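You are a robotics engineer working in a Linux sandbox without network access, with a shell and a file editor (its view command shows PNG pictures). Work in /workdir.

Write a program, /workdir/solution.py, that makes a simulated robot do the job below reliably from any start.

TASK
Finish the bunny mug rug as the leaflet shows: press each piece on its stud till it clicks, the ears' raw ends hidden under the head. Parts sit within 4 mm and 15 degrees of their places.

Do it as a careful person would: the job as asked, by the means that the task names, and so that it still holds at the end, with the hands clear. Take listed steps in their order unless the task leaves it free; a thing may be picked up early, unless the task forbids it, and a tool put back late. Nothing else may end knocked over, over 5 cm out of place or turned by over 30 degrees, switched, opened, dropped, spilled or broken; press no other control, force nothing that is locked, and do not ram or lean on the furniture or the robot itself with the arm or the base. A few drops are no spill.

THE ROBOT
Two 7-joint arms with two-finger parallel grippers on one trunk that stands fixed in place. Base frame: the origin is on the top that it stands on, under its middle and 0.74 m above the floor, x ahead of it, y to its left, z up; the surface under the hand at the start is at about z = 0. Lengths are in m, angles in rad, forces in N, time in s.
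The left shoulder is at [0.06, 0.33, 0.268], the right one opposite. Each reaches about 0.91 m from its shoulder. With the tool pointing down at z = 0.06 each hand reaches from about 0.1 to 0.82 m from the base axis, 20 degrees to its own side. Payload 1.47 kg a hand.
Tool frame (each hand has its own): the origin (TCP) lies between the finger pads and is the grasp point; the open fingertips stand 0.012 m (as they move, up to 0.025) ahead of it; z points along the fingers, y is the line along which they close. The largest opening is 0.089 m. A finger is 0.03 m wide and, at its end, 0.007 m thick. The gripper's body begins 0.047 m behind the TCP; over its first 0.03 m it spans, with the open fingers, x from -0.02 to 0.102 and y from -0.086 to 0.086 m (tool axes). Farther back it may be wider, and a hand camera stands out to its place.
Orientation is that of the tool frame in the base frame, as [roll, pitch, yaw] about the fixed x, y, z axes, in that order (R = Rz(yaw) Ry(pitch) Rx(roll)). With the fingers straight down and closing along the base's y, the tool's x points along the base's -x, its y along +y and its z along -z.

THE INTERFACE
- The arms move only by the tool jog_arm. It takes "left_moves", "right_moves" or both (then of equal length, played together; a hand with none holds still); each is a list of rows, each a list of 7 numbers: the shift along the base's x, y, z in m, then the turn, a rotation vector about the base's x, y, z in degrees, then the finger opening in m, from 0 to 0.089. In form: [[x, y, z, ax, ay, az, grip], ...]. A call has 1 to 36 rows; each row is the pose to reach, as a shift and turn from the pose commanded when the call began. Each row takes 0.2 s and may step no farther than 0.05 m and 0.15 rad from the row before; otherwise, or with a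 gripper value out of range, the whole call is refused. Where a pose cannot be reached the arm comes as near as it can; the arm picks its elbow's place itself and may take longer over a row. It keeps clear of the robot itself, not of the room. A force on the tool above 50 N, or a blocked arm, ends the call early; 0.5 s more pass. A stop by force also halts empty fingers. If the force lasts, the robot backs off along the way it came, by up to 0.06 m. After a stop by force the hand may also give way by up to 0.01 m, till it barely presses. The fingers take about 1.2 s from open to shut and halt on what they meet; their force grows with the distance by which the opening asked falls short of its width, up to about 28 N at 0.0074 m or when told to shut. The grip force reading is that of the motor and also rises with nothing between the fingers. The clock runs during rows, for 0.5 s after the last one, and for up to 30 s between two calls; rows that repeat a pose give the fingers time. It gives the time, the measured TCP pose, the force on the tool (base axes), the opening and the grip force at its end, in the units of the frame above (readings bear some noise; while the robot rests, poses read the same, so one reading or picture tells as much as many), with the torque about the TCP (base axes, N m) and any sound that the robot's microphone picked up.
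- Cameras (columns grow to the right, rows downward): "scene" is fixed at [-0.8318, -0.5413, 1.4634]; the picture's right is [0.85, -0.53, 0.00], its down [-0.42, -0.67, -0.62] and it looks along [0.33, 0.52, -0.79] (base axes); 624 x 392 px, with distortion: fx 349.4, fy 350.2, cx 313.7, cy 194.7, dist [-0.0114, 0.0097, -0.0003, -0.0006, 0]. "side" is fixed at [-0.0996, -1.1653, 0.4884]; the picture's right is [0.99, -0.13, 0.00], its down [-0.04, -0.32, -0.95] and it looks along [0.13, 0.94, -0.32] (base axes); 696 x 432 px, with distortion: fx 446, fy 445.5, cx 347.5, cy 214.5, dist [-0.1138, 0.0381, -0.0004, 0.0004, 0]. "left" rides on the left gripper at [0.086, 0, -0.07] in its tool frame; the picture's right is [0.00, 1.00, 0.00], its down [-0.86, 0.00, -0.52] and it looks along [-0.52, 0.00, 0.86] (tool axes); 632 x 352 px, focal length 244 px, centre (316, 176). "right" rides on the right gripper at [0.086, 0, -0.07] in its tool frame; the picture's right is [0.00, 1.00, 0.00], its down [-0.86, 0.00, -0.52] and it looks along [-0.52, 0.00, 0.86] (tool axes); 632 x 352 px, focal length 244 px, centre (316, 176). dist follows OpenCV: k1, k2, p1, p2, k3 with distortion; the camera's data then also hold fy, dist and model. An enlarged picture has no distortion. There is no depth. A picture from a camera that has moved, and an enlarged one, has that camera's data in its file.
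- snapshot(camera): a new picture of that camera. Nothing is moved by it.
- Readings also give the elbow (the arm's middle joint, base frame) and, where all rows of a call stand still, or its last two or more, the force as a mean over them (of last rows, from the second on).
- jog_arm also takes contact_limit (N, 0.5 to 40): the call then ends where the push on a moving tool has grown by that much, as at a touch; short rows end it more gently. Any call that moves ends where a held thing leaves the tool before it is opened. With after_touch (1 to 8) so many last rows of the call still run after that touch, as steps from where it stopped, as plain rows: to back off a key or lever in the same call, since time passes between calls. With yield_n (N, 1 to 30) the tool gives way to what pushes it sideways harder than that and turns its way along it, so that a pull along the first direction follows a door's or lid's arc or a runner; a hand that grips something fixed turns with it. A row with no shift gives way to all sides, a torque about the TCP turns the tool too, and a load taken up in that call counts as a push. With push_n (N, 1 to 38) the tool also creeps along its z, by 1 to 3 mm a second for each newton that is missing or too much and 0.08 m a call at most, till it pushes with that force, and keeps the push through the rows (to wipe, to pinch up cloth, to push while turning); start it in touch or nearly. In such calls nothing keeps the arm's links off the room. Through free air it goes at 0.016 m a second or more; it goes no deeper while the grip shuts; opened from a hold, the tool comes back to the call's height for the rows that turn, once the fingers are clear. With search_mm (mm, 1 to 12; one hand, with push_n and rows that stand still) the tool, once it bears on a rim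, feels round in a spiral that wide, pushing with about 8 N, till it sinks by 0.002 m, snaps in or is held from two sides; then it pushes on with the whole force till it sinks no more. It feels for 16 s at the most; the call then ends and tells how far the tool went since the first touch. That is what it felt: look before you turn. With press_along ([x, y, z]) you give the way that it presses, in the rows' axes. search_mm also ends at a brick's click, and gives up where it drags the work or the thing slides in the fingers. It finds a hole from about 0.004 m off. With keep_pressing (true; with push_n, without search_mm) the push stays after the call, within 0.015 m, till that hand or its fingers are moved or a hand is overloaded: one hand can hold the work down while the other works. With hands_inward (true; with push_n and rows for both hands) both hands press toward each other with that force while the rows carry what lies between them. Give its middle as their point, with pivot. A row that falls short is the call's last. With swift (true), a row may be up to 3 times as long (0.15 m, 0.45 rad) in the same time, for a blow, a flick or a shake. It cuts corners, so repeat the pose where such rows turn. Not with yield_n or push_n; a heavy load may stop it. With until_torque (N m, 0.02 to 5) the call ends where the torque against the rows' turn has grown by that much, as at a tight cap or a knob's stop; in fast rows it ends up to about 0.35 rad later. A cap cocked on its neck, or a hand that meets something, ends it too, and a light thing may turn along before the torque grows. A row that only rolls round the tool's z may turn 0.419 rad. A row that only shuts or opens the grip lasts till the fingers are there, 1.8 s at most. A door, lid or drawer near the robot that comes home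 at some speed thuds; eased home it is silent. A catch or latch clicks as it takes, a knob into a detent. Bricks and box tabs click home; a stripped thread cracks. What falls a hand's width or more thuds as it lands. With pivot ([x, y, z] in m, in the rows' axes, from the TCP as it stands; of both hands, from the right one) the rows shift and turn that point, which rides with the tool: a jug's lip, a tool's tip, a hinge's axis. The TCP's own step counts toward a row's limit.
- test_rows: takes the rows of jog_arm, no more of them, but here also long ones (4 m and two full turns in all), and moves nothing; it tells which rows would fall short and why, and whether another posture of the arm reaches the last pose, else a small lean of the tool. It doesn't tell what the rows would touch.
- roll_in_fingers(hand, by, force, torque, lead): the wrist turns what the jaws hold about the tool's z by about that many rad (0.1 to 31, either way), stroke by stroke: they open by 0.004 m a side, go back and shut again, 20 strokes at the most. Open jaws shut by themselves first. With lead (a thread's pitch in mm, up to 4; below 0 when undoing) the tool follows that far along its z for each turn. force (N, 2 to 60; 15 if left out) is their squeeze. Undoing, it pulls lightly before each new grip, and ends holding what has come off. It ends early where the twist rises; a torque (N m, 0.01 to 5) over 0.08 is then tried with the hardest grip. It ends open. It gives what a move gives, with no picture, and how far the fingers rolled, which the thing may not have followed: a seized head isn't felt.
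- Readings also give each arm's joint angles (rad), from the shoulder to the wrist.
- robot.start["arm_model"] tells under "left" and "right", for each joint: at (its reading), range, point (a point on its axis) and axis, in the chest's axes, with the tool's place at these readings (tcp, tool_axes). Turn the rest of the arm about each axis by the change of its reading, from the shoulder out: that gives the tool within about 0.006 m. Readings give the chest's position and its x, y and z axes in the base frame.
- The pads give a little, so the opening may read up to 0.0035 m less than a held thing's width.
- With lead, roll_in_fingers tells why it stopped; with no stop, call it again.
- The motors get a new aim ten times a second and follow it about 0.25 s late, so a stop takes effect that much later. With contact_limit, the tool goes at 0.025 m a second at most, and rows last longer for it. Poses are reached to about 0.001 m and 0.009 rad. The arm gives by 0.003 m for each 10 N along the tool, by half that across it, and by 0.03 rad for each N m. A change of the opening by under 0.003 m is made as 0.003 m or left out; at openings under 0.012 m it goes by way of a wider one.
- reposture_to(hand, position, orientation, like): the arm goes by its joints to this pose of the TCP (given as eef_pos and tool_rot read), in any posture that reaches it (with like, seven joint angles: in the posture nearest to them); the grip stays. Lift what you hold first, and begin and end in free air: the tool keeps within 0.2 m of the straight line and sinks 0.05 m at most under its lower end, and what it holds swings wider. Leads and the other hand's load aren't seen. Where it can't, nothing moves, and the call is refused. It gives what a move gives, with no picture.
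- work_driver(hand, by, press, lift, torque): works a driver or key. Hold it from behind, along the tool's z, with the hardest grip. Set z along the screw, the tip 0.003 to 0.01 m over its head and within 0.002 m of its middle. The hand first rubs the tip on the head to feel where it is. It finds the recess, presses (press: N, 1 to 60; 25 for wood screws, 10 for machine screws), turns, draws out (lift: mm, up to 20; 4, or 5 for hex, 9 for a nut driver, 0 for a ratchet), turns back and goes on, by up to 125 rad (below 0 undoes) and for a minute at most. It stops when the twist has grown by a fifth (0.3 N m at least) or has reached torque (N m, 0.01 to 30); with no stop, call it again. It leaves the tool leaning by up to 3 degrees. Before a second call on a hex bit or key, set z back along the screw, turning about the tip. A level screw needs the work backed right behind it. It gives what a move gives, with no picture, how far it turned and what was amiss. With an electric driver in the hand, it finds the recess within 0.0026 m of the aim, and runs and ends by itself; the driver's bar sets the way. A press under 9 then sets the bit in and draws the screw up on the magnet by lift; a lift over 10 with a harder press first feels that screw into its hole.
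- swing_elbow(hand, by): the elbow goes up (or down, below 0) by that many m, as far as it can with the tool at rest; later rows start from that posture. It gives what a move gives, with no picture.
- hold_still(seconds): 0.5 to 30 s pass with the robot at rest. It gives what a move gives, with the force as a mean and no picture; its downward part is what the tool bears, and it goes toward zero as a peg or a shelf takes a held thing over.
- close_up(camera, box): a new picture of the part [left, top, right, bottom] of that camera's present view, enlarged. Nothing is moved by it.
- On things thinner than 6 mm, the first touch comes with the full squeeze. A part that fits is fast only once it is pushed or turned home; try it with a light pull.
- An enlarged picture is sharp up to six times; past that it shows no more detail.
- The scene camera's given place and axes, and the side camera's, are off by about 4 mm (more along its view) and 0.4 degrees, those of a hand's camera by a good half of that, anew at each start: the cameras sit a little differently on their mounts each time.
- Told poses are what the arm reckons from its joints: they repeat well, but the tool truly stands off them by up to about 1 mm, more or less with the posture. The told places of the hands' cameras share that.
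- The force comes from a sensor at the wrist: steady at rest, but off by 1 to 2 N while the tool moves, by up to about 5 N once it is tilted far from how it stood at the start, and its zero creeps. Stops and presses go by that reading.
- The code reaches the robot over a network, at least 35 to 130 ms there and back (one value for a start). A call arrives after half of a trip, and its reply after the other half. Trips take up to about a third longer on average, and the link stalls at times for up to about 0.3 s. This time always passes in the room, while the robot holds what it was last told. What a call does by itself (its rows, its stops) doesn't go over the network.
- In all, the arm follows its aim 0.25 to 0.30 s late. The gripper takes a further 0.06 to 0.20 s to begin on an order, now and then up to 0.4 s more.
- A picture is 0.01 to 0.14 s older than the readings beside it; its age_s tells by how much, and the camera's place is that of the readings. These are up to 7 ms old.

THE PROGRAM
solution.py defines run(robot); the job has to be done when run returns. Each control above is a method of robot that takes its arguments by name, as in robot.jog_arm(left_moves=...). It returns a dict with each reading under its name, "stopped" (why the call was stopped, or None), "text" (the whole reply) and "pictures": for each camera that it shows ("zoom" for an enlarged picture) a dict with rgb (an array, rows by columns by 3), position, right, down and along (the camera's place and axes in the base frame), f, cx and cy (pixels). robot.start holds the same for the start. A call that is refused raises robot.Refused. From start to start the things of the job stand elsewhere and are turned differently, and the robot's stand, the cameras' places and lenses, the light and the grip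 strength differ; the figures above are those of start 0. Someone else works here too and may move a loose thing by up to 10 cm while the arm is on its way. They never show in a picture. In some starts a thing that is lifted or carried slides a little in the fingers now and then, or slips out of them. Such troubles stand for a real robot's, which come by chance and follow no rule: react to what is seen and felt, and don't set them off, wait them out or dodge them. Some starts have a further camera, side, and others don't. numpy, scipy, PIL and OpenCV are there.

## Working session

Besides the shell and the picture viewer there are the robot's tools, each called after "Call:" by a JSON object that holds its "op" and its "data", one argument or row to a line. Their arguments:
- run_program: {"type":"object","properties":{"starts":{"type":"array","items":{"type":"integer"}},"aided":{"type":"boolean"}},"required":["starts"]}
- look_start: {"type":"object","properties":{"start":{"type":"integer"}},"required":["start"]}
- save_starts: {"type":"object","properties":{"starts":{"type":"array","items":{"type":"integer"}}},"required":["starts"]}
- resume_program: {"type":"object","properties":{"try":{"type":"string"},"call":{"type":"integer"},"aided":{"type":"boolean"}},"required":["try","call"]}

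Start 0 reads:
time_s: 0.0
left_eef_pos: [0.3757, 0.4246, 0.3255]
left_tool_rot: [-3.141, 0.0, 3.141]
left_wrist_force: [0.0, 0.0, 0.0]
left_ft_torque: [0.0, 0.0, 0.0]
left_width: 0.0888
left_gripper_force: 0.1
left_joint angles: [-0.918, -0.586, 0.464, 2.229, 0.253, 1.454, 2.588]
left_elbow: [0.004, 0.2181, 0.5379]
right_eef_pos: [0.4622, 0.0162, 0.2766]
right_tool_rot: [3.141, 0.0, 3.141]
right_wrist_force: [0.0, 0.0, 0.0]
right_ft_torque: [0.0, 0.0, 0.0]
right_width: 0.0888
right_gripper_force: 0.0
right_joint angles: [0.541, 0.185, 0.187, 1.677, -0.035, 1.283, -2.407]
right_elbow: [0.1438, -0.268, 0.5471]
chest position: [-0.0, -0.0001, 0.2678]
chest axes: [[1.0, 0.0, 0.0], [0.0, 1.0, 0.0], [0.0, 0.0, 1.0]]
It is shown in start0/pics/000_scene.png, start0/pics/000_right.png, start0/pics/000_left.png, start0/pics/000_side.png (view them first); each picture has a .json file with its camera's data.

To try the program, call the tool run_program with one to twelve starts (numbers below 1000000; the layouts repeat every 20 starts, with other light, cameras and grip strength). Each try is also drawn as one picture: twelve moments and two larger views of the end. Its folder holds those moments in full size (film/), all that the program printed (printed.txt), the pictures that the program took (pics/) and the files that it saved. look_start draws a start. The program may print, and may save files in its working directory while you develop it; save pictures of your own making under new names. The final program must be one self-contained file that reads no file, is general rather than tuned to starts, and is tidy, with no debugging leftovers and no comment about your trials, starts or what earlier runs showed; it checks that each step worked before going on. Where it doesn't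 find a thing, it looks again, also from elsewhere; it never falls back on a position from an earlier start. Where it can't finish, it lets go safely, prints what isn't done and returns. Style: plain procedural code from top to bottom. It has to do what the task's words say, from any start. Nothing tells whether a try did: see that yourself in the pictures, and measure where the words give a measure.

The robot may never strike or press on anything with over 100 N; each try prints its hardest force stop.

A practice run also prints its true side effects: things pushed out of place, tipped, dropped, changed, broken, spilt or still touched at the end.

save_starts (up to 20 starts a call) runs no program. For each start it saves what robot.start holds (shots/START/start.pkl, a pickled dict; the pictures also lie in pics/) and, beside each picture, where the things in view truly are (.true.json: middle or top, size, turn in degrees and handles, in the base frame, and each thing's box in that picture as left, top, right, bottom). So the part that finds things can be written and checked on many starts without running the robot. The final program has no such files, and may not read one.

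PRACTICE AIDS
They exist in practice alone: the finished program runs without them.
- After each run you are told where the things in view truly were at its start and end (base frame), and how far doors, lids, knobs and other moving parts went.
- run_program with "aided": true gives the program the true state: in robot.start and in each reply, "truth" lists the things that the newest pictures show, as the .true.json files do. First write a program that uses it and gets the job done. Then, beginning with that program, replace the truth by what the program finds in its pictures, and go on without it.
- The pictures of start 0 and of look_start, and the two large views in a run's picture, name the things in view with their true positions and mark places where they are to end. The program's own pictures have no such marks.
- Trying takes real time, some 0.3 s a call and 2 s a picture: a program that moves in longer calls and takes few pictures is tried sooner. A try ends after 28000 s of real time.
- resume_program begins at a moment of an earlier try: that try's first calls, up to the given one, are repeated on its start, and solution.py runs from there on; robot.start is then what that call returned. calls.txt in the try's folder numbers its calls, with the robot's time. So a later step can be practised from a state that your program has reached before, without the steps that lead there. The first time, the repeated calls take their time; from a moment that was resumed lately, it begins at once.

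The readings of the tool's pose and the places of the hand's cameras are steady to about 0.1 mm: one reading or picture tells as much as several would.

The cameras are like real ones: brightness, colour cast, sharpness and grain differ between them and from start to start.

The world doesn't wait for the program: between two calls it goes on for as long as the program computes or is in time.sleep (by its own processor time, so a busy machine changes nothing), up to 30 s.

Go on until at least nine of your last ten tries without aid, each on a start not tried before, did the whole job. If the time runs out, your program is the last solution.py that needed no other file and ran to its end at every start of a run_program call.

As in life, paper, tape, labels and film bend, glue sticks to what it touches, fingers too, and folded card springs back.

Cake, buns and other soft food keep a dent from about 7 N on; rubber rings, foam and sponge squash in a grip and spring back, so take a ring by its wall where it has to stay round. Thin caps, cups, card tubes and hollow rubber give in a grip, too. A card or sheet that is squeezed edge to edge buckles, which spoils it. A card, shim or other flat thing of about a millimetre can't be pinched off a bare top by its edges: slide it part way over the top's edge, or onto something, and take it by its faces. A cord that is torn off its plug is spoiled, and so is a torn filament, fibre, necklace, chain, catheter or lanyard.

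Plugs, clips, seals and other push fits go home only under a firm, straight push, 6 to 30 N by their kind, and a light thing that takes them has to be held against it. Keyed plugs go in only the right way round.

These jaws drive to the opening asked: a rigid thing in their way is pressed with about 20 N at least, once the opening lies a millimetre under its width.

```bash
cd /workdir; ls -laR . | head -50; cat start0/pics/*.json; nproc; python3 -V
```

```text
.:
total 16
drwxr-xr-x  4 agent agent 4096 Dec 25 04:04 .
drwxr-xr-x 22 root  root  4096 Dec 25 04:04 ..
drwxr-xr-x  2 agent agent 4096 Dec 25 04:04 pics
drwxr-xr-x  3 agent agent 4096 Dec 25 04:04 start0

./pics:
total 8
drwxr-xr-x 2 agent agent 4096 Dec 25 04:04 .
drwxr-xr-x 4 agent agent 4096 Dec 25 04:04 ..

./start0:
total 12
drwxr-xr-x 3 agent agent 4096 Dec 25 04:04 .
drwxr-xr-x 4 agent agent 4096 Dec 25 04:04 ..
drwxr-xr-x 2 agent agent 4096 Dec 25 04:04 pics

./start0/pics:
total 1268
drwxr-xr-x 2 agent agent   4096 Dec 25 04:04 .
drwxr-xr-x 3 agent agent   4096 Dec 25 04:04 ..
-rw-r--r-- 1 agent agent    195 Jan  1  1970 000_left.json
-rw-r--r-- 1 agent agent 280817 Jan  1  1970 000_left.png
-rw-r--r-- 1 agent agent    195 Jan  1  1970 000_right.json
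-rw-r--r-- 1 agent agent 319934 Jan  1  1970 000_right.png
-rw-r--r-- 1 agent agent    279 Jan  1  1970 000_scene.json
-rw-r--r-- 1 agent agent 306449 Jan  1  1970 000_scene.png
-rw-r--r-- 1 agent agent    277 Jan  1  1970 000_side.json
-rw-r--r-- 1 agent agent 357324 Jan  1  1970 000_side.png
{"position": [0.2885, 0.4253, 0.3963], "right": [0.0007, 1.0, -0.0008], "down": [0.8564, -0.0001, 0.5163], "along": [0.5163, -0.001, -0.8564], "f": 244.2, "cx": 316.0, "cy": 176.0, "age_s": 0.04}{"position": [0.3773, 0.017, 0.3464], "right": [0.001, 1.0, -0.0011], "down": [0.8567, -0.0003, 0.5158], "along": [0.5158, -0.0015, -0.8567], "f": 244.2, "cx": 316.0, "cy": 176.0, "age_s": 0.033}{"position": [-0.8318, -0.5413, 1.4634], "right": [0.8459, -0.5334, 0.0], "down": [-0.4198, -0.6657, -0.6169], "along": [0.3291, 0.5218, -0.787], "f": 349.4, "cx": 313.7, "cy": 194.7, "fy": 350.2, "dist": [-0.0114, 0.0097, -0.0003, -0.0006, 0], "model": "radial", "age_s": 0.081}{"position": [-0.0996, -1.1653, 0.4884], "right": [0.9912, -0.1323, 0.0], "down": [-0.0427, -0.32, -0.9465], "along": [0.1252, 0.9382, -0.3228], "f": 446.0, "cx": 347.5, "cy": 214.5, "fy": 445.5, "dist": [-0.1138, 0.0381, -0.0004, 0.0004, 0], "model": "radial", "age_s": 0.073}2
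Python 3.13.15
```

View /workdir/start0/pics/000_scene.png

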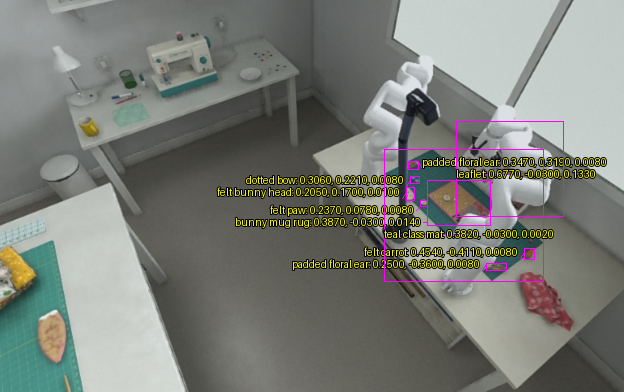

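View /workdir/start0/pics/000_right.png

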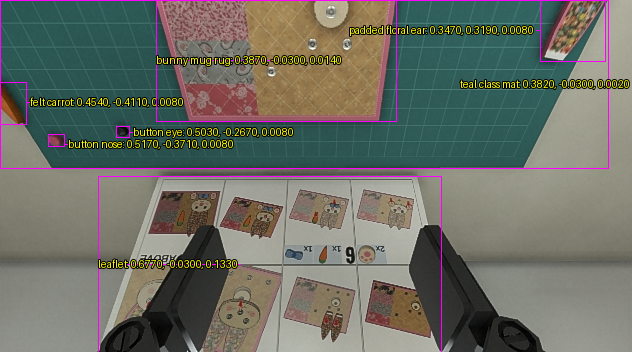

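View /workdir/start0/pics/000_left.png

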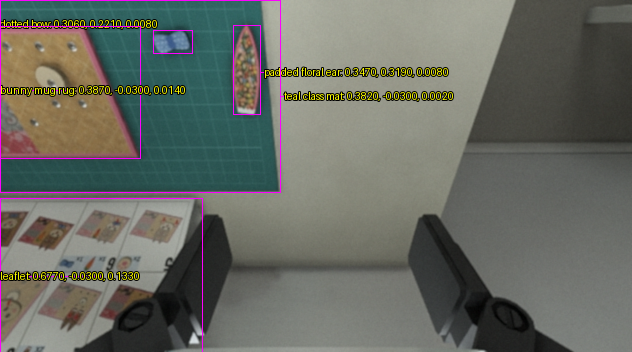

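View /workdir/start0/pics/000_side.png

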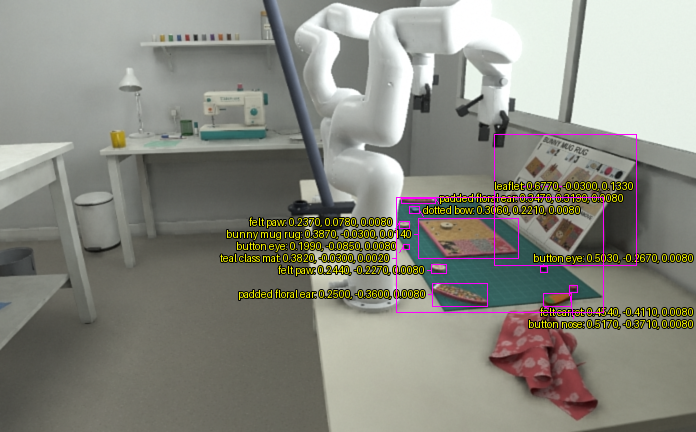

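Call:
{"op": "save_starts", "data": {
  "starts": [0,1,2,3,4,5,6,7,8,9,10,11,12,13,14,15,16,17,18,19]
}}

```text
shots/0: start.pkl, pics/000_scene.true.json, pics/000_right.true.json, pics/000_left.true.json, pics/000_side.true.json
shots/1: start.pkl, pics/000_scene.true.json, pics/000_right.true.json, pics/000_left.true.json, pics/000_side.true.json
shots/2: start.pkl, pics/000_scene.true.json, pics/000_right.true.json, pics/000_left.true.json, pics/000_side.true.json
shots/3: start.pkl, pics/000_scene.true.json, pics/000_right.true.json, pics/000_left.true.json, pics/000_side.true.json
shots/4: start.pkl, pics/000_scene.true.json, pics/000_right.true.json, pics/000_left.true.json, pics/000_side.true.json
shots/5: start.pkl, pics/000_scene.true.json, pics/000_right.true.json, pics/000_left.true.json, pics/000_side.true.json
shots/6: start.pkl, pics/000_scene.true.json, pics/000_right.true.json, pics/000_left.true.json, pics/000_side.true.json
shots/7: start.pkl, pics/000_scene.true.json, pics/000_right.true.json, pics/000_left.true.json, pics/000_side.true.json
shots/8: start.pkl, pics/000_scene.true.json, pics/000_right.true.json, pics/000_left.true.json, pics/000_side.true.json
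shots/9: start.pkl, pics/000_scene.true.json, pics/000_right.true.json, pics/000_left.true.json, pics/000_side.true.json
shots/10: start.pkl, pics/000_scene.true.json, pics/000_right.true.json, pics/000_left.true.json, pics/000_side.true.json
shots/11: start.pkl, pics/000_scene.true.json, pics/000_right.true.json, pics/000_left.true.json, pics/000_side.true.json
shots/12: start.pkl, pics/000_scene.true.json, pics/000_right.true.json, pics/000_left.true.json, pics/000_side.true.json
shots/13: start.pkl, pics/000_scene.true.json, pics/000_right.true.json, pics/000_left.true.json, pics/000_side.true.json
shots/14: start.pkl, pics/000_scene.true.json, pics/000_right.true.json, pics/000_left.true.json, pics/000_side.true.json
shots/15: start.pkl, pics/000_scene.true.json, pics/000_right.true.json, pics/000_left.true.json, pics/000_side.true.json
shots/16: start.pkl, pics/000_scene.true.json, pics/000_right.true.json, pics/000_left.true.json, pics/000_side.true.json
shots/17: start.pkl, pics/000_scene.true.json, pics/000_right.true.json, pics/000_left.true.json, pics/000_side.true.json
shots/18: start.pkl, pics/000_scene.true.json, pics/000_right.true.json, pics/000_left.true.json, pics/000_side.true.json
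shots/19: start.pkl, pics/000_scene.true.json, pics/000_right.true.json, pics/000_left.true.json, pics/000_side.true.json
```

```bash
cd /workdir; ls -R shots/0; for c in scene right; do cat shots/0/pics/000_$c.true.json; echo; done; python3 -c "
import pickle
d=pickle.load(open('shots/0/start.pkl','rb'))
for k,v in d.items():
    if k=='pictures':
        for c,p in v.items(): print(c,{a:(b.shape if a=='rgb' else b) for a,b in p.items()})
    else: print(k,v)
"
```

```text
shots/0:
pics
start.pkl

shots/0/pics:
000_left.json
000_left.png
000_left.true.json
000_right.json
000_right.png
000_right.true.json
000_scene.json
000_scene.png
000_scene.true.json
000_side.json
000_side.png
000_side.true.json
{"time_s": 0.0, "things": [{"name": "padded floral ear", "centre": [0.347, 0.319, 0.008], "size": [0.039, 0.122, 0.01], "yaw": 81.0, "tilt": 0, "foot_top_z": [0.003, 0.013], "box": [408, 161, 418, 169]}, {"name": "padded floral ear", "centre": [0.25, -0.36, 0.008], "size": [0.039, 0.122, 0.01], "yaw": -135.0, "tilt": 0, "foot_top_z": [0.003, 0.013], "box": [486, 263, 506, 270]}, {"name": "felt paw", "centre": [0.237, 0.078, 0.008], "size": [0.03, 0.034, 0.01], "yaw": -52.0, "tilt": 0, "foot_top_z": [0.003, 0.014], "box": [420, 200, 427, 206]}, {"name": "felt paw", "centre": [0.244, -0.227, 0.008], "size": [0.03, 0.034, 0.01], "yaw": -134.0, "tilt": 0, "foot_top_z": [0.003, 0.014]}, {"name": "dotted bow", "centre": [0.306, 0.221, 0.008], "size": [0.048, 0.023, 0.01], "yaw": 98.0, "tilt": 0, "foot_top_z": [0.003, 0.014], "box": [410, 176, 419, 183]}, {"name": "felt carrot", "centre": [0.454, -0.411, 0.008], "size": [0.025, 0.073, 0.01], "yaw": 101.0, "tilt": 10, "foot_top_z": [0.0, 0.017], "box": [524, 248, 534, 259]}, {"name": "felt bunny head", "centre": [0.205, 0.17, 0.01],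 "size": [0.09, 0.06, 0.014], "yaw": 79.0, "tilt": 0, "foot_top_z": [0.003, 0.018], "box": [406, 187, 414, 200]}, {"name": "button eye", "centre": [0.503, -0.267, 0.008], "size": [0.014, 0.014, 0.01], "yaw": 88.0, "tilt": 0, "foot_top_z": [0.003, 0.013]}, {"name": "button eye", "centre": [0.199, -0.085, 0.008], "size": [0.014, 0.014, 0.01], "yaw": 29.0, "tilt": 0, "foot_top_z": [0.003, 0.013]}, {"name": "button nose", "centre": [0.517, -0.371, 0.008], "size": [0.016, 0.016, 0.01], "yaw": -160.0, "tilt": 0, "foot_top_z": [0.003, 0.013]}, {"name": "bunny mug rug", "centre": [0.387, -0.03, 0.014], "size": [0.27, 0.2, 0.022], "yaw": -90.0, "tilt": 0, "foot_top_z": [0.003, 0.025], "box": [427, 180, 490, 225]}, {"name": "leaflet", "centre": [0.677, -0.03, 0.133], "size": [0.42, 0.193, 0.265], "yaw": -90.0, "tilt": 0, "foot_top_z": [0.0, 0.265], "box": [456, 121, 563, 216]}, {"name": "teal class mat", "centre": [0.382, -0.03, 0.002], "size": [0.76, 0.37, 0.003], "yaw": -90.0, "tilt": 0, "foot_top_z": [0.0, 0.003], "box": [384, 149, 543, 281]}]}
{"time_s": 0.0, "things": [{"name": "padded floral ear", "centre": [0.347, 0.319, 0.008], "size": [0.039, 0.122, 0.01], "yaw": 81.0, "tilt": 0, "foot_top_z": [0.003, 0.013], "box": [540, 0, 605, 61]}, {"name": "padded floral ear", "centre": [0.25, -0.36, 0.008], "size": [0.039, 0.122, 0.01], "yaw": -135.0, "tilt": 0, "foot_top_z": [0.003, 0.013]}, {"name": "felt paw", "centre": [0.237, 0.078, 0.008], "size": [0.03, 0.034, 0.01], "yaw": -52.0, "tilt": 0, "foot_top_z": [0.003, 0.014]}, {"name": "felt paw", "centre": [0.244, -0.227, 0.008], "size": [0.03, 0.034, 0.01], "yaw": -134.0, "tilt": 0, "foot_top_z": [0.003, 0.014]}, {"name": "dotted bow", "centre": [0.306, 0.221, 0.008], "size": [0.048, 0.023, 0.01], "yaw": 98.0, "tilt": 0, "foot_top_z":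 [0.003, 0.014]}, {"name": "felt carrot", "centre": [0.454, -0.411, 0.008], "size": [0.025, 0.073, 0.01], "yaw": 101.0, "tilt": 10, "foot_top_z": [0.0, 0.017], "box": [0, 82, 26, 124]}, {"name": "felt bunny head", "centre": [0.205, 0.17, 0.01], "size": [0.09, 0.06, 0.014], "yaw": 79.0, "tilt": 0, "foot_top_z": [0.003, 0.018]}, {"name": "button eye", "centre": [0.503, -0.267, 0.008], "size": [0.014, 0.014, 0.01], "yaw": 88.0, "tilt": 0, "foot_top_z": [0.003, 0.013], "box": [116, 126, 129, 137]}, {"name": "button eye", "centre": [0.199, -0.085, 0.008], "size": [0.014, 0.014, 0.01], "yaw": 29.0, "tilt": 0, "foot_top_z": [0.003, 0.013]}, {"name": "button nose", "centre": [0.517, -0.371, 0.008], "size": [0.016, 0.016, 0.01], "yaw": -160.0, "tilt": 0, "foot_top_z": [0.003, 0.013], "box": [48, 134, 64, 146]}, {"name": "bunny mug rug", "centre": [0.387, -0.03, 0.014], "size": [0.27, 0.2, 0.022], "yaw": -90.0, "tilt": 0, "foot_top_z": [0.003, 0.025], "box": [156, 0, 396, 121]}, {"name": "leaflet", "centre": [0.677, -0.03, 0.133], "size": [0.42, 0.193, 0.265], "yaw": -90.0, "tilt": 0, "foot_top_z": [0.0, 0.265], "box": [98, 176, 441, 352]}, {"name": "teal class mat", "centre": [0.382, -0.03, 0.002], "size": [0.76, 0.37, 0.003], "yaw": -90.0, "tilt": 0, "foot_top_z": [0.0, 0.003], "box": [0, 0, 608, 168]}]}
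stopped None
text time_s: 0.0
left_eef_pos: [0.3757, 0.4246, 0.3255]
left_tool_rot: [-3.141, 0.0, 3.141]
left_wrist_force: [0.0, 0.0, 0.0]
left_ft_torque: [0.0, 0.0, 0.0]
left_width: 0.0888
left_gripper_force: 0.1
left_joint angles: [-0.918, -0.586, 0.464, 2.229, 0.253, 1.454, 2.588]
left_elbow: [0.004, 0.2181, 0.5379]
right_eef_pos: [0.4622, 0.0162, 0.2766]
right_tool_rot: [3.141, 0.0, 3.141]
right_wrist_force: [0.0, 0.0, 0.0]
right_ft_torque: [0.0, 0.0, 0.0]
right_width: 0.0888
right_gripper_force: 0.0
right_joint angles: [0.541, 0.185, 0.187, 1.677, -0.035, 1.283, -2.407]
right_elbow: [0.1438, -0.268, 0.5471]
chest position: [-0.0, -0.0001, 0.2678]
chest axes: [[1.0, 0.0, 0.0], [0.0, 1.0, 0.0], [0.0, 0.0, 1.0]]
time_s 0.0
left_eef_pos [0.3757, 0.4246, 0.3255]
left_tool_rot [-3.141, 0.0, 3.141]
left_wrist_force [0.0, 0.0, 0.0]
left_ft_torque [0.0, 0.0, 0.0]
left_width 0.0888
left_gripper_force 0.1
left_joint angles [-0.918, -0.586, 0.464, 2.229, 0.253, 1.454, 2.588]
left_elbow [0.004, 0.2181, 0.5379]
right_eef_pos [0.4622, 0.0162, 0.2766]
right_tool_rot [3.141, 0.0, 3.141]
right_wrist_force [0.0, 0.0, 0.0]
right_ft_torque [0.0, 0.0, 0.0]
right_width 0.0888
right_gripper_force 0.0
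right_joint angles [0.541, 0.185, 0.187, 1.677, -0.035, 1.283, -2.407]
right_elbow [0.1438, -0.268, 0.5471]
chest position [-0.0, -0.0001, 0.2678]
chest axes [[1.0, 0.0, 0.0], [0.0, 1.0, 0.0], [0.0, 0.0, 1.0]]
scene {'position': array([-0.8318, -0.5413,  1.4634]), 'right': array([ 0.8459, -0.5334,  0.    ]), 'down': array([-0.4198, -0.6657, -0.6169]), 'along': array([ 0.3291,  0.5218, -0.787 ]), 'f': 349.4, 'cx': 313.7, 'cy': 194.7, 'fy': 350.2, 'dist': array([-0.0114,  0.0097, -0.0003, -0.0006,  0.    ]), 'model': 'radial', 'age_s': 0.081, 'rgb': (392, 624, 3)}
right {'position': array([0.3773, 0.017 , 0.3464]), 'right': array([ 0.001 ,  1.    , -0.0011]), 'down': array([ 8.567e-01, -3.000e-04,  5.158e-01]), 'along': array([ 0.5158, -0.0015, -0.8567]), 'f': 244.2, 'cx': 316.0, 'cy': 176.0, 'age_s': 0.033, 'rgb': (352, 632, 3)}
left {'position': array([0.2885, 0.4253, 0.3963]), 'right': array([ 7.e-04,  1.e+00, -8.e-04]), 'down': array([ 8.564e-01, -1.000e-04,  5.163e-01]), 'along': array([ 0.5163, -0.001 , -0.8564]), 'f': 244.2, 'cx': 316.0, 'cy': 176.0, 'age_s': 0.04, 'rgb': (352, 632, 3)}
side {'position': array([-0.0996, -1.1653,  0.4884]), 'right': array([ 0.9912, -0.1323,  0.    ]), 'down': array([-0.0427, -0.32  , -0.9465]), 'along': array([ 0.1252,  0.9382, -0.3228]), 'f': 446.0, 'cx': 347.5, 'cy': 214.5, 'fy': 445.5, 'dist': array([-0.1138,  0.0381, -0.0004,  0.0004,  0.    ]), 'model': 'radial', 'age_s': 0.073, 'rgb': (432, 696, 3)}
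arm_model {'left': {'at': [-0.91769, -0.58713, 0.46391, 2.22826, 0.25237, 1.45368, 2.58885], 'range': [[-3.05433, 3.05433], [-2.02458, 2.05949], [-3.05433, 3.05433], [-0.05236, 3.15905], [-3.05433, 3.05433], [-1.65806, 3.10669], [-3.05433, 3.05433]], 'point': [[0.06, 0.33, 0.0], [0.06, 0.33, 0.0], [-0.0386, 0.2011, 0.244], [0.0038, 0.2179, 0.27], [0.3108, 0.3847, 0.3046], [0.3108, 0.3847, 0.3046], [0.3755, 0.4246, 0.2076]], 'axis': [[0.0, 0.0, -1.0], [-0.7942, 0.6076, 0.0], [0.3366, 0.44, -0.8325], [-0.4839, 0.8393, 0.2479], [-0.8451, -0.5217, 0.1166], [-0.5253, 0.8509, -0.0001], [-0.0002, 0.0, 1.0]], 'slides': [False, False, False, False, False, False, False], 'tcp': [0.3756, 0.4246, 0.0578], 'tool_axes': [[-1.0, -0.0004, -0.0002], [-0.0004, 1.0, 0.0], [0.0002, 0.0, -1.0]]}, 'right': {'at': [0.54158, 0.18448, 0.18727, 1.67779, -0.0356, 1.28334, -2.40611], 'range': [[-3.05433, 3.05433], [-2.02458, 2.05949], [-3.05433, 3.05433], [-0.05236, 3.15905], [-3.05433, 3.05433], [-1.65806, 3.10669], [-3.05433, 3.05433]], 'point': [[0.06, -0.33, 0.0], [0.06, -0.33, 0.0], [0.106, -0.3023, 0.2881], [0.1445, -0.2678, 0.2786], [0.4061, -0.0347, 0.2555], [0.4061, -0.0347, 0.2555], [0.4623, 0.0163, 0.1585]], 'axis': [[0.0, 0.0, 1.0], [-0.5155, 0.8569, 0.0], [0.1572, 0.0945, 0.983], [-0.6633, 0.7476, 0.0341], [0.7107, 0.6435, -0.2842], [-0.6712, 0.7413, 0.0001], [-0.0006, -0.0004, -1.0]], 'slides': [False, False, False, False, False, False, False], 'tcp': [0.4622, 0.0162, 0.0087], 'tool_axes': [[-1.0, -0.0003, 0.0006], [-0.0003, 1.0, -0.0004], [-0.0006, -0.0004, -1.0]]}}
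```

```bash
cd /workdir; python3 -c "
import json,glob
for s in range(20):
    T={}
    d=json.load(open(f'shots/{s}/pics/000_scene.true.json'))
    print('--',s, sorted(x.split('/')[-1] for x in glob.glob(f'shots/{s}/pics/*.png')))
    for t in d['things']:
        print('   ',t['name'][:22].ljust(22),t['centre'],t['size'],t['yaw'],t['tilt'],t['foot_top_z'],[ (k,v) for k,v in t.items() if k not in ('name','centre','size','yaw','tilt','foot_top_z','box')])
" | head -150
```

```text
-- 0 ['000_left.png', '000_right.png', '000_scene.png', '000_side.png']
    padded floral ear      [0.347, 0.319, 0.008] [0.039, 0.122, 0.01] 81.0 0 [0.003, 0.013] []
    padded floral ear      [0.25, -0.36, 0.008] [0.039, 0.122, 0.01] -135.0 0 [0.003, 0.013] []
    felt paw               [0.237, 0.078, 0.008] [0.03, 0.034, 0.01] -52.0 0 [0.003, 0.014] []
    felt paw               [0.244, -0.227, 0.008] [0.03, 0.034, 0.01] -134.0 0 [0.003, 0.014] []
    dotted bow             [0.306, 0.221, 0.008] [0.048, 0.023, 0.01] 98.0 0 [0.003, 0.014] []
    felt carrot            [0.454, -0.411, 0.008] [0.025, 0.073, 0.01] 101.0 10 [0.0, 0.017] []
    felt bunny head        [0.205, 0.17, 0.01] [0.09, 0.06, 0.014] 79.0 0 [0.003, 0.018] []
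    button eye             [0.503, -0.267, 0.008] [0.014, 0.014, 0.01] 88.0 0 [0.003, 0.013] []
    button eye             [0.199, -0.085, 0.008] [0.014, 0.014, 0.01] 29.0 0 [0.003, 0.013] []
    button nose            [0.517, -0.371, 0.008] [0.016, 0.016, 0.01] -160.0 0 [0.003, 0.013] []
    bunny mug rug          [0.387, -0.03, 0.014] [0.27, 0.2, 0.022] -90.0 0 [0.003, 0.025] []
    leaflet                [0.677, -0.03, 0.133] [0.42, 0.193, 0.265] -90.0 0 [0.0, 0.265] []
    teal class mat         [0.382, -0.03, 0.002] [0.76, 0.37, 0.003] -90.0 0 [0.0, 0.003] []
-- 1 ['000_left.png', '000_right.png', '000_scene.png', '000_side.png']
    padded floral ear      [0.456, 0.261, 0.008] [0.039, 0.122, 0.01] -168.0 0 [0.003, 0.013] []
    padded floral ear      [0.236, -0.334, 0.008] [0.039, 0.122, 0.01] 167.0 0 [0.003, 0.013] []
    felt paw               [0.282, 0.278, 0.008] [0.03, 0.034, 0.01] -175.0 0 [0.003, 0.014] []
    felt paw               [0.204, -0.129, 0.008] [0.03, 0.034, 0.01] -64.0 0 [0.003, 0.014] []
    dotted bow             [0.239, 0.027, 0.008] [0.048, 0.023, 0.01] 53.0 0 [0.003, 0.014] []
    felt carrot            [0.33, -0.36, 0.008] [0.025, 0.073, 0.01] -143.0 0 [0.003, 0.014] []
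    felt bunny head        [0.212, 0.157, 0.01] [0.09, 0.06, 0.014] 158.0 0 [0.003, 0.018] []
    button eye             [0.149, -0.248, 0.005] [0.014, 0.014, 0.01] 134.0 0 [0.0, 0.01] []
    button nose            [0.456, -0.383, 0.008] [0.016, 0.016, 0.01] 120.0 0 [0.003, 0.013] []
    leaflet                [0.677, -0.03, 0.133] [0.42, 0.193, 0.265] -90.0 0 [0.0, 0.265] []
    bunny mug rug          [0.387, -0.03, 0.014] [0.27, 0.2, 0.022] -90.0 0 [0.003, 0.025] []
    teal class mat         [0.382, -0.03, 0.002] [0.76, 0.37, 0.003] -90.0 0 [0.0, 0.003] []
-- 2 ['000_left.png', '000_right.png', '000_scene.png', '000_side.png']
    padded floral ear      [0.42, 0.132, 0.008] [0.039, 0.122, 0.01] -82.0 0 [0.003, 0.013] []
    padded floral ear      [0.435, -0.307, 0.008] [0.039, 0.122, 0.01] -104.0 0 [0.003, 0.013] []
    felt paw               [0.523, 0.173, 0.008] [0.03, 0.034, 0.01] 46.0 0 [0.003, 0.014] []
    felt paw               [0.268, -0.416, 0.008] [0.03, 0.034, 0.01] -116.0 0 [0.003, 0.014] []
    dotted bow             [0.174, 0.023, 0.005] [0.048, 0.023, 0.01] 87.0 0 [0.0, 0.011] []
    felt carrot            [0.301, -0.293, 0.008] [0.025, 0.073, 0.01] -62.0 0 [0.003, 0.014] []
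    felt bunny head        [0.288, 0.182, 0.01] [0.09, 0.06, 0.014] 88.0 0 [0.003, 0.018] []
    button eye             [0.237, -0.372, 0.008] [0.014, 0.014, 0.01] -90.0 0 [0.003, 0.013] []
    button nose            [0.483, -0.405, 0.008] [0.016, 0.016, 0.01] -104.0 0 [0.003, 0.013] []
    bunny mug rug          [0.387, -0.08, 0.014] [0.27, 0.2, 0.022] -90.0 0 [0.003, 0.025] []
    teal class mat         [0.382, -0.08, 0.002] [0.76, 0.37, 0.003] -90.0 0 [0.0, 0.003] []
    leaflet                [0.677, -0.08, 0.133] [0.42, 0.193, 0.265] -90.0 0 [0.0, 0.265] []
-- 3 ['000_left.png', '000_right.png', '000_scene.png', '000_side.png']
    padded floral ear      [0.42, 0.182, 0.008] [0.039, 0.122, 0.01] -82.0 0 [0.003, 0.013] []
    padded floral ear      [0.479, -0.348, 0.008] [0.039, 0.122, 0.01] 145.0 0 [0.003, 0.013] []
    felt paw               [0.209, 0.218, 0.008] [0.03, 0.034, 0.01] 97.0 0 [0.003, 0.014] []
    felt paw               [0.266, -0.418, 0.007] [0.03, 0.034, 0.01] -47.0 7 [-0.001, 0.015] []
    dotted bow             [0.517, 0.29, 0.008] [0.048, 0.023, 0.01] -116.0 0 [0.003, 0.014] []
    felt carrot            [0.272, -0.317, 0.008] [0.025, 0.073, 0.01] -5.0 0 [0.003, 0.014] []
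    felt bunny head        [0.218, 0.11, 0.01] [0.09, 0.06, 0.014] -155.0 0 [0.003, 0.018] []
    button eye             [0.256, -0.042, 0.008] [0.014, 0.014, 0.01] 29.0 0 [0.003, 0.013] []
    button eye             [0.548, -0.077, 0.008] [0.014, 0.014, 0.01] 75.0 0 [0.003, 0.013] []
    button nose            [0.258, 0.037, 0.008] [0.016, 0.016, 0.01] 133.0 0 [0.003, 0.013] []
    leaflet                [0.677, -0.03, 0.133] [0.42, 0.193, 0.265] -90.0 0 [0.0, 0.265] []
    bunny mug rug          [0.387, -0.03, 0.014] [0.27, 0.2, 0.022] -90.0 0 [0.003, 0.025] []
    teal class mat         [0.382, -0.03, 0.002] [0.76, 0.37, 0.003] -90.0 0 [0.0, 0.003] []
-- 4 ['000_left.png', '000_right.png', '000_scene.png', '000_side.png']
    padded floral ear      [0.252, 0.079, 0.008] [0.039, 0.122, 0.01] -121.0 0 [0.003, 0.013] []
    padded floral ear      [0.236, -0.386, 0.008] [0.039, 0.122, 0.01] 10.0 0 [0.003, 0.013] []
    felt paw               [0.487, 0.096, 0.008] [0.03, 0.034, 0.01] -85.0 0 [0.003, 0.014] []
    felt paw               [0.513, -0.493, 0.008] [0.03, 0.034, 0.01] -167.0 0 [0.003, 0.014] []
    dotted bow             [0.488, 0.16, 0.008] [0.048, 0.023, 0.01] -166.0 0 [0.003, 0.014] []
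    felt carrot            [0.327, -0.514, 0.008] [0.025, 0.073, 0.01] -43.0 0 [0.003, 0.014] []
    felt bunny head        [0.226, -0.053, 0.01] [0.09, 0.06, 0.014] -70.0 0 [0.003, 0.018] []
    button eye             [0.394, -0.345, 0.008] [0.014, 0.014, 0.01] -11.0 0 [0.003, 0.013] []
    button eye             [0.234, -0.146, 0.008] [0.014, 0.014, 0.01] 65.0 0 [0.003, 0.013] []
    button nose            [0.24, -0.473, 0.008] [0.016, 0.016, 0.01] 93.0 0 [0.003, 0.013] []
    bunny mug rug          [0.387, -0.18, 0.014] [0.27, 0.2, 0.022] -90.0 0 [0.003, 0.025] []
    teal class mat         [0.382, -0.18, 0.002] [0.76, 0.37, 0.003] -90.0 0 [0.0, 0.003] []
    leaflet                [0.677, -0.18, 0.133] [0.42, 0.193, 0.265] -90.0 0 [0.0, 0.265] []
-- 5 ['000_left.png', '000_right.png', '000_scene.png', '000_side.png']
    padded floral ear      [0.402, 0.405, 0.008] [0.039, 0.122, 0.01] -86.0 7 [-0.001, 0.016] []
    padded floral ear      [0.37, -0.19, 0.008] [0.039, 0.122, 0.01] -145.0 0 [0.003, 0.013] []
    felt paw               [0.252, 0.154, 0.008] [0.03, 0.034, 0.01] -88.0 0 [0.003, 0.014] []
    felt paw               [0.238, -0.079, 0.008] [0.03, 0.034, 0.01] -153.0 0 [0.003, 0.014] []
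    dotted bow             [0.513, 0.292, 0.008] [0.048, 0.023, 0.01] 152.0 0 [0.003, 0.014] []
    felt carrot            [0.205, -0.283, 0.008] [0.025, 0.073, 0.01] -56.0 0 [0.003, 0.014] []
    felt bunny head        [0.206, 0.254, 0.01] [0.09, 0.06, 0.014] 50.0 0 [0.003, 0.018] []
    button eye             [0.254, -0.336, 0.008] [0.014, 0.014, 0.01] 46.0 0 [0.003, 0.013] []
    button eye             [0.355, -0.325, 0.008] [0.014, 0.014, 0.01] 90.0 0 [0.003, 0.013] []
    button nose            [0.52, -0.32, 0.008] [0.016, 0.016, 0.01] -178.0 0 [0.003, 0.013] []
    leaflet                [0.677, 0.02, 0.133] [0.42, 0.193, 0.265] -90.0 0 [0.0, 0.265] []
    bunny mug rug          [0.387, 0.02, 0.014] [0.27, 0.2, 0.022] -90.0 0 [0.003, 0.025] []
    teal class mat         [0.382, 0.02, 0.002] [0.76, 0.37, 0.003] -90.0 0 [0.0, 0.003] []
-- 6 ['000_left.png', '000_right.png', '000_scene.png', '000_side.png']
    padded floral ear      [0.487, 0.295, 0.008] [0.039, 0.122, 0.01] 42.0 0 [0.003, 0.013] []
    padded floral ear      [0.514, -0.265, 0.008] [0.039, 0.122, 0.01] -22.0 0 [0.003, 0.013] []
    felt paw               [0.371, 0.376, 0.008] [0.03, 0.034, 0.01] 66.0 0 [0.003, 0.014] []
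    felt paw               [0.239, -0.258, 0.008] [0.03, 0.034, 0.01] 30.0 0 [0.003, 0.014] []
    dotted bow             [0.262, 0.328, 0.008] [0.048, 0.023, 0.01] 7.0 0 [0.003, 0.014] []
    felt carrot            [0.199, -0.095, 0.009] [0.025, 0.073, 0.01] 48.0 6 [-0.001, 0.018] []
    felt bunny head        [0.33, 0.24, 0.01] [0.09, 0.06, 0.014] 29.0 0 [0.003, 0.018] []
    button eye             [0.224, 0.135, 0.008] [0.014, 0.014, 0.01] -47.0 0 [0.003, 0.013] []
    button eye             [0.274, -0.198, 0.008] [0.014, 0.014, 0.01] -89.0 0 [0.003, 0.013] []
    bunny mug rug          [0.387, 0.02, 0.014] [0.27, 0.2, 0.022] -90.0 0 [0.003, 0.025] []
    teal class mat         [0.382, 0.02, 0.002] [0.76, 0.37, 0.003] -90.0 0 [0.0, 0.003] []
    leaflet                [0.677, 0.02, 0.133] [0.42, 0.193, 0.265] -90.0 0 [0.0, 0.265] []
-- 7 ['000_left.png', '000_right.png', '000_scene.png', '000_side.png']
    padded floral ear      [0.414, 0.111, 0.008] [0.039, 0.122, 0.01] -103.0 0 [0.003, 0.013] []
    padded floral ear      [0.167, -0.11, 0.008] [0.039, 0.122, 0.01] 132.0 0 [0.003, 0.013] []
    felt paw               [0.3, 0.223, 0.008] [0.03, 0.034, 0.01] 136.0 0 [0.003, 0.014] []
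    felt paw               [0.36, -0.512, 0.005] [0.03, 0.034, 0.01] 144.0 0 [0.0, 0.011] []
    dotted bow             [0.486, 0.209, 0.008] [0.048, 0.023, 0.01] 135.0 0 [0.003, 0.014] []
    felt carrot            [0.241, -0.461, 0.008] [0.025, 0.073, 0.01] -89.0 14 [0.0, 0.016] []
    felt bunny head        [0.194, 0.166, 0.01] [0.09, 0.06, 0.014] 166.0 0 [0.003, 0.018] []
    button eye             [0.458, -0.32, 0.008] [0.014, 0.014, 0.01] 128.0 0 [0.003, 0.013] []
    button eye             [0.5, -0.186, 0.008] [0.014, 0.014, 0.01] -112.0 0 [0.003, 0.013] []
    button nose            [0.255, -0.327, 0.008] [0.016, 0.016, 0.01] 100.0 0 [0.003, 0.013] []
    bunny mug rug          [0.337, -0.08, 0.014] [0.27, 0.2, 0.022] -90.0 0 [0.003, 0.025] []
    teal class mat         [0.332, -0.08, 0.002] [0.76, 0.37, 0.003] -90.0 0 [0.0, 0.003] []
    leaflet                [0.627, -0.08, 0.133] [0.42, 0.193, 0.265] -90.0 0 [0.0, 0.265] []
-- 8 ['000_left.png', '000_right.png', '000_scene.png', '000_side.png']
    padded floral ear      [0.491, 0.224, 0.008] [0.039, 0.122, 0.01] -110.0 0 [0.003, 0.013] []
    padded floral ear      [0.379, -0.345, 0.008] [0.039, 0.122, 0.01] 60.0 0 [0.003, 0.013] []
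    felt paw               [0.519, 0.361, 0.008] [0.03, 0.034, 0.01] -11.0 0 [0.003, 0.014] []
    felt paw               [0.202, -0.186, 0.008] [0.03, 0.034, 0.01] -47.0 0 [0.003, 0.014] []
    dotted bow             [0.19, 0.246, 0.008] [0.048, 0.023, 0.01] 144.0 6 [0.0, 0.016] []
    felt carrot            [0.255, -0.355, 0.008] [0.025, 0.073, 0.01] 26.0 0 [0.003, 0.014] []
    felt bunny head        [0.216, -0.003, 0.01] [0.09, 0.06, 0.014] 78.0 0 [0.003, 0.018] []
    button eye             [0.23, 0.118, 0.008] [0.014, 0.014, 0.01] -23.0 0 [0.003, 0.013] []
    button eye             [0.448, -0.273, 0.008] [0.014, 0.014, 0.01] 142.0 0 [0.003, 0.013] []
    button nose            [0.533, -0.256, 0.008] [0.016, 0.016, 0.01] -39.0 0 [0.003, 0.013] []
    bunny mug rug          [0.387, 0.02, 0.014] [0.27, 0.2, 0.022] -90.0 0 [0.003, 0.025] []
    teal class mat         [0.382, 0.02, 0.002] [0.76, 0.37, 0.003] -90.0 0 [0.0, 0.003] []
    leaflet                [0.677, 0.02, 0.133] [0.42, 0.193, 0.265] -90.0 0 [0.0, 0.265] []
-- 9 ['000_left.png', '000_right.png', '000_scene.png', '000_side.png']
    padded floral ear      [0.424, 0.107, 0.008] [0.039, 0.122, 0.01] -72.0 0 [0.003, 0.013] []
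    padded floral ear      [0.428, -0.387, 0.008] [0.039, 0.122, 0.01] 158.0 0 [0.003, 0.013] []
    felt paw               [0.523, 0.248, 0.008] [0.03, 0.034, 0.01] 67.0 0 [0.003, 0.014] []
    felt paw               [0.209, -0.166, 0.008] [0.03, 0.034, 0.01] -151.0 0 [0.003, 0.014] []
    dotted bow             [0.538, -0.043, 0.008] [0.048, 0.023, 0.01] -2.0 0 [0.003, 0.014] []
    felt carrot            [0.273, -0.446, 0.008] [0.025, 0.073, 0.01] 127.0 0 [0.003, 0.014] []
    felt bunny head        [0.427, 0.271, 0.01] [0.09, 0.06, 0.014] -153.0 0 [0.003, 0.018] []
    button eye             [0.533, -0.101, 0.008] [0.014, 0.014, 0.01] 63.0 0 [0.003, 0.013] []
    button eye             [0.236, -0.332, 0.008] [0.014, 0.014, 0.01] 175.0 0 [0.003, 0.013] []
    button nose            [0.265, -0.327, 0.008] [0.016, 0.016, 0.01] 91.0 0 [0.003, 0.013] []
    bunny mug rug          [0.387, -0.08, 0.014] [0.27, 0.2, 0.022] -90.0 0 [0.003, 0.025] []
    teal class mat         [0.382, -0.08, 0.002] [0.76, 0.37, 0.003] -90.0 0 [0.0, 0.003] []
    leaflet                [0.679, -0.071, 0.133] [0.42, 0.193, 0.265] -89.0 0 [0.0, 0.265] []
-- 10 ['000_left.png', '000_right.png', '000_scene.png', '000_side.png']
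    padded floral ear      [0.534, 0.2, 0.008] [0.039, 0.122, 0.01] 81.0 0 [0.003, 0.013] []
    padded floral ear      [0.417, -0.319, 0.008] [0.039, 0.122, 0.01] 25.0 0 [0.003, 0.013] []
    felt paw               [0.531, -0.043, 0.008] [0.03, 0.034, 0.01] -152.0 0 [0.003, 0.014] []
    felt paw               [0.327, -0.305, 0.008] [0.03, 0.034, 0.01] -173.0 0 [0.003, 0.014] []
    dotted bow             [0.384, 0.225, 0.008] [0.048, 0.023, 0.01] 147.0 0 [0.003, 0.014] []
    felt carrot            [0.398, -0.44, 0.008] [0.025, 0.073, 0.01] 75.0 0 [0.003, 0.014] []
    felt bunny head        [0.212, 0.126, 0.01] [0.09, 0.06, 0.014] -123.0 0 [0.003, 0.018] []
    button eye             [0.53, -0.366, 0.008] [0.014, 0.014, 0.01] -25.0 0 [0.003, 0.013] []
    button eye             [0.538, -0.137, 0.008] [0.014, 0.014, 0.01] -109.0 0 [0.003, 0.013] []
    button nose            [0.205, -0.297, 0.008] [0.016, 0.016, 0.01] 162.0 0 [0.003, 0.013] []
    bunny mug rug          [0.387, -0.08, 0.014] [0.27, 0.2, 0.022] -90.0 0 [0.003, 0.025] []
    teal class mat         [0.382, -0.08, 0.002] [0.76, 0.37, 0.003] -90.0 0 [0.0, 0.003] []Traceback (most recent call last):
  File "<string>", line 8, in <module>
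    print('   ',t['name'][:22].ljust(22),t['centre'],t['size'],t['yaw'],t['tilt'],t['foot_top_z'],[ (k,v) for k,v in t.items() if k not in ('name','centre','size','yaw','tilt','foot_top_z','box')])
    ~~~~~^^^^^^^^^^^^^^^^^^^^^^^^^^^^^^^^^^^^^^^^^^^^^^^^^^^^^^^^^^^^^^^^^^^^^^^^^^^^^^^^^^^^^^^^^^^^^^^^^^^^^^^^^^^^^^^^^^^^^^^^^^^^^^^^^^^^^^^^^^^^^^^^^^^^^^^^^^^^^^^^^^^^^^^^^^^^^^^^^^^^^^^^^^^^
BrokenPipeError: [Errno 32] Broken pipe
```

```bash
cd /workdir; mkdir -p dev; cat > solution.py <<'EOF'
import numpy as np, cv2, pickle, time
from scipy.spatial.transform import Rotation as Rot
def run(robot):
    print(robot.start.keys())
    r=robot.close_up(camera="side", box=[480,120,660,270])
    print(r['text']); print(r.keys())
    # lift right hand and pitch
    rows=[[ -0.1*k/8,-0.046*k/8,0.03*k/8,0,-15*k/8,0,0.089] for k in range(1,9)]
    r=robot.jog_arm(right_moves=rows)
    print(r['text']); print(r.keys(), r['pictures'].keys())
    r=robot.snapshot(camera="right")
    for box in ([140,60,492,256],[140,60,316,158],[316,60,492,158],[140,158,316,256],[316,158,492,256]):
        r=robot.close_up(camera="right", box=box)
        p=r['pictures']['zoom']
        print({a:(b.shape if a=='rgb' else b) for a,b in p.items()})
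    print(r['text'])
EOF
```

```text
(no output)
```

Call:
{"op": "run_program", "data": {
  "starts": [0],
  "aided": true
}}

```text
start 0: the program ran to its end; ended at 3 s after 8 calls; force stops 0; side effects: none; picture: runs/002_start0/film.png
truly, at the start (base frame, m): padded floral ear middle [0.347, 0.319, 0.008], turned 81.0 degrees; padded floral ear middle [0.25, -0.36, 0.008], turned -135.0 degrees; felt paw middle [0.237, 0.078, 0.008], turned -52.0 degrees; felt paw middle [0.244, -0.227, 0.008], turned -134.0 degrees; dotted bow middle [0.306, 0.221, 0.008], turned 98.0 degrees; felt carrot middle [0.454, -0.411, 0.008], turned 101.0 degrees; felt bunny head middle [0.205, 0.17, 0.01], turned 79.0 degrees; button eye middle [0.503, -0.267, 0.008], turned 88.0 degrees; button eye middle [0.199, -0.085, 0.008], turned 29.0 degrees; button nose middle [0.517, -0.371, 0.008], turned -160.0 degrees; bunny mug rug middle [0.387, -0.03, 0.014], turned -90.0 degrees; leaflet middle [0.677, -0.03, 0.133], turned -90.0 degrees; teal class mat middle [0.382, -0.03, 0.002], turned -90.0 degrees
truly, at the end (base frame, m): padded floral ear middle [0.347, 0.319, 0.008], turned 81.0 degrees; padded floral ear middle [0.25, -0.36, 0.008], turned -135.0 degrees; felt paw middle [0.237, 0.078, 0.008], turned -52.0 degrees; felt paw middle [0.244, -0.227, 0.008], turned -134.0 degrees; dotted bow middle [0.306, 0.221, 0.008], turned 98.0 degrees; felt carrot middle [0.454, -0.411, 0.008], turned 101.0 degrees; felt bunny head middle [0.205, 0.17, 0.01], turned 79.0 degrees; button eye middle [0.503, -0.267, 0.008], turned 88.0 degrees; button eye middle [0.199, -0.085, 0.008], turned 29.0 degrees; button nose middle [0.517, -0.371, 0.008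], turned -160.0 degrees; bunny mug rug middle [0.387, -0.03, 0.014], turned -90.0 degrees; teal class mat middle [0.382, -0.03, 0.002], turned -90.0 degrees; leaflet middle [0.677, -0.03, 0.133], turned -90.0 degrees
141]
left_wrist_force: [0.0, -0.2, 0.1]
left_ft_torque: [0.02, 0.0, 0.0]
left_width: 0.0888
left_gripper_force: 0.0
left_joint angles: [-0.918, -0.586, 0.464, 2.229, 0.253, 1.454, 2.588]
left_elbow: [0.004, 0.2181, 0.5379]
right_eef_pos: [0.3621, -0.0303, 0.3062]
right_tool_rot: [3.139, 0.26, 3.14]
right_wrist_force: [-0.3, -0.1, 0.1]
right_ft_torque: [0.02, -0.03, 0.0]
right_width: 0.0888
right_gripper_force: 0.0
right_joint angles: [0.592, -0.332, 0.25, 2.199, -0.124, 1.089, -2.257]
right_elbow: [0.014, -0.3459, 0.562]
right joints allow a turn about the tool's z of: [6.109, -0.873]
chest position: [-0.0, -0.0001, 0.2678]
chest axes: [[1.0, 0.0, 0.0], [0.0, 1.0, 0.0], [0.0, 0.0, 1.0]]
dict_keys(['stopped', 'text', 'time_s', 'left_eef_pos', 'left_tool_rot', 'left_wrist_force', 'left_ft_torque', 'left_width', 'left_gripper_force', 'left_joint angles', 'left_elbow', 'right_eef_pos', 'right_tool_rot', 'right_wrist_force', 'right_ft_torque', 'right_width', 'right_gripper_force', 'right_joint angles', 'right_elbow', "right joints allow a turn about the tool's z of", 'chest position', 'chest axes', 'truth', 'pictures']) dict_keys([])
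{'position': array([ 0.2621, -0.0294,  0.3521]), 'right': array([0.0026, 1.    , 0.0027]), 'down': array([ 0.695 , -0.0038,  0.7191]), 'along': array([ 0.7191,  0.    , -0.695 ]), 'f': 438.4, 'cx': 316.0, 'cy': 208.3, 'age_s': 0.02, 'rgb': (352, 632, 3)}
{'position': array([ 0.2623, -0.0293,  0.352 ]), 'right': array([0.0029, 1.    , 0.0023]), 'down': array([ 0.6957, -0.0036,  0.7184]), 'along': array([ 7.184e-01, -5.000e-04, -6.957e-01]), 'f': 876.8, 'cx': 632.0, 'cy': 416.6, 'age_s': 0.03, 'rgb': (352, 632, 3)}
{'position': array([ 0.2623, -0.0293,  0.3521]), 'right': array([0.0029, 1.    , 0.0023]), 'down': array([ 0.6958, -0.0037,  0.7183]), 'along': array([ 7.183e-01, -5.000e-04, -6.958e-01]), 'f': 876.8, 'cx': 0.0, 'cy': 416.6, 'age_s': 0.033, 'rgb': (352, 632, 3)}
{'position': array([ 0.2624, -0.0293,  0.3521]), 'right': array([0.0029, 1.    , 0.0022]), 'down': array([ 0.6959, -0.0036,  0.7182]), 'along': array([ 7.182e-01, -5.000e-04, -6.959e-01]), 'f': 876.8, 'cx': 632.0, 'cy': 64.7, 'age_s': 0.036, 'rgb': (352, 632, 3)}
{'position': array([ 0.2624, -0.0293,  0.3521]), 'right': array([0.0029, 1.    , 0.0022]), 'down': array([ 0.6959, -0.0036,  0.7182]), 'along': array([ 7.182e-01, -6.000e-04, -6.959e-01]), 'f': 876.8, 'cx': 0.0, 'cy': 64.7, 'age_s': 0.05, 'rgb': (352, 632, 3)}
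3.59 times; it has an f, cx and cy of its own
```

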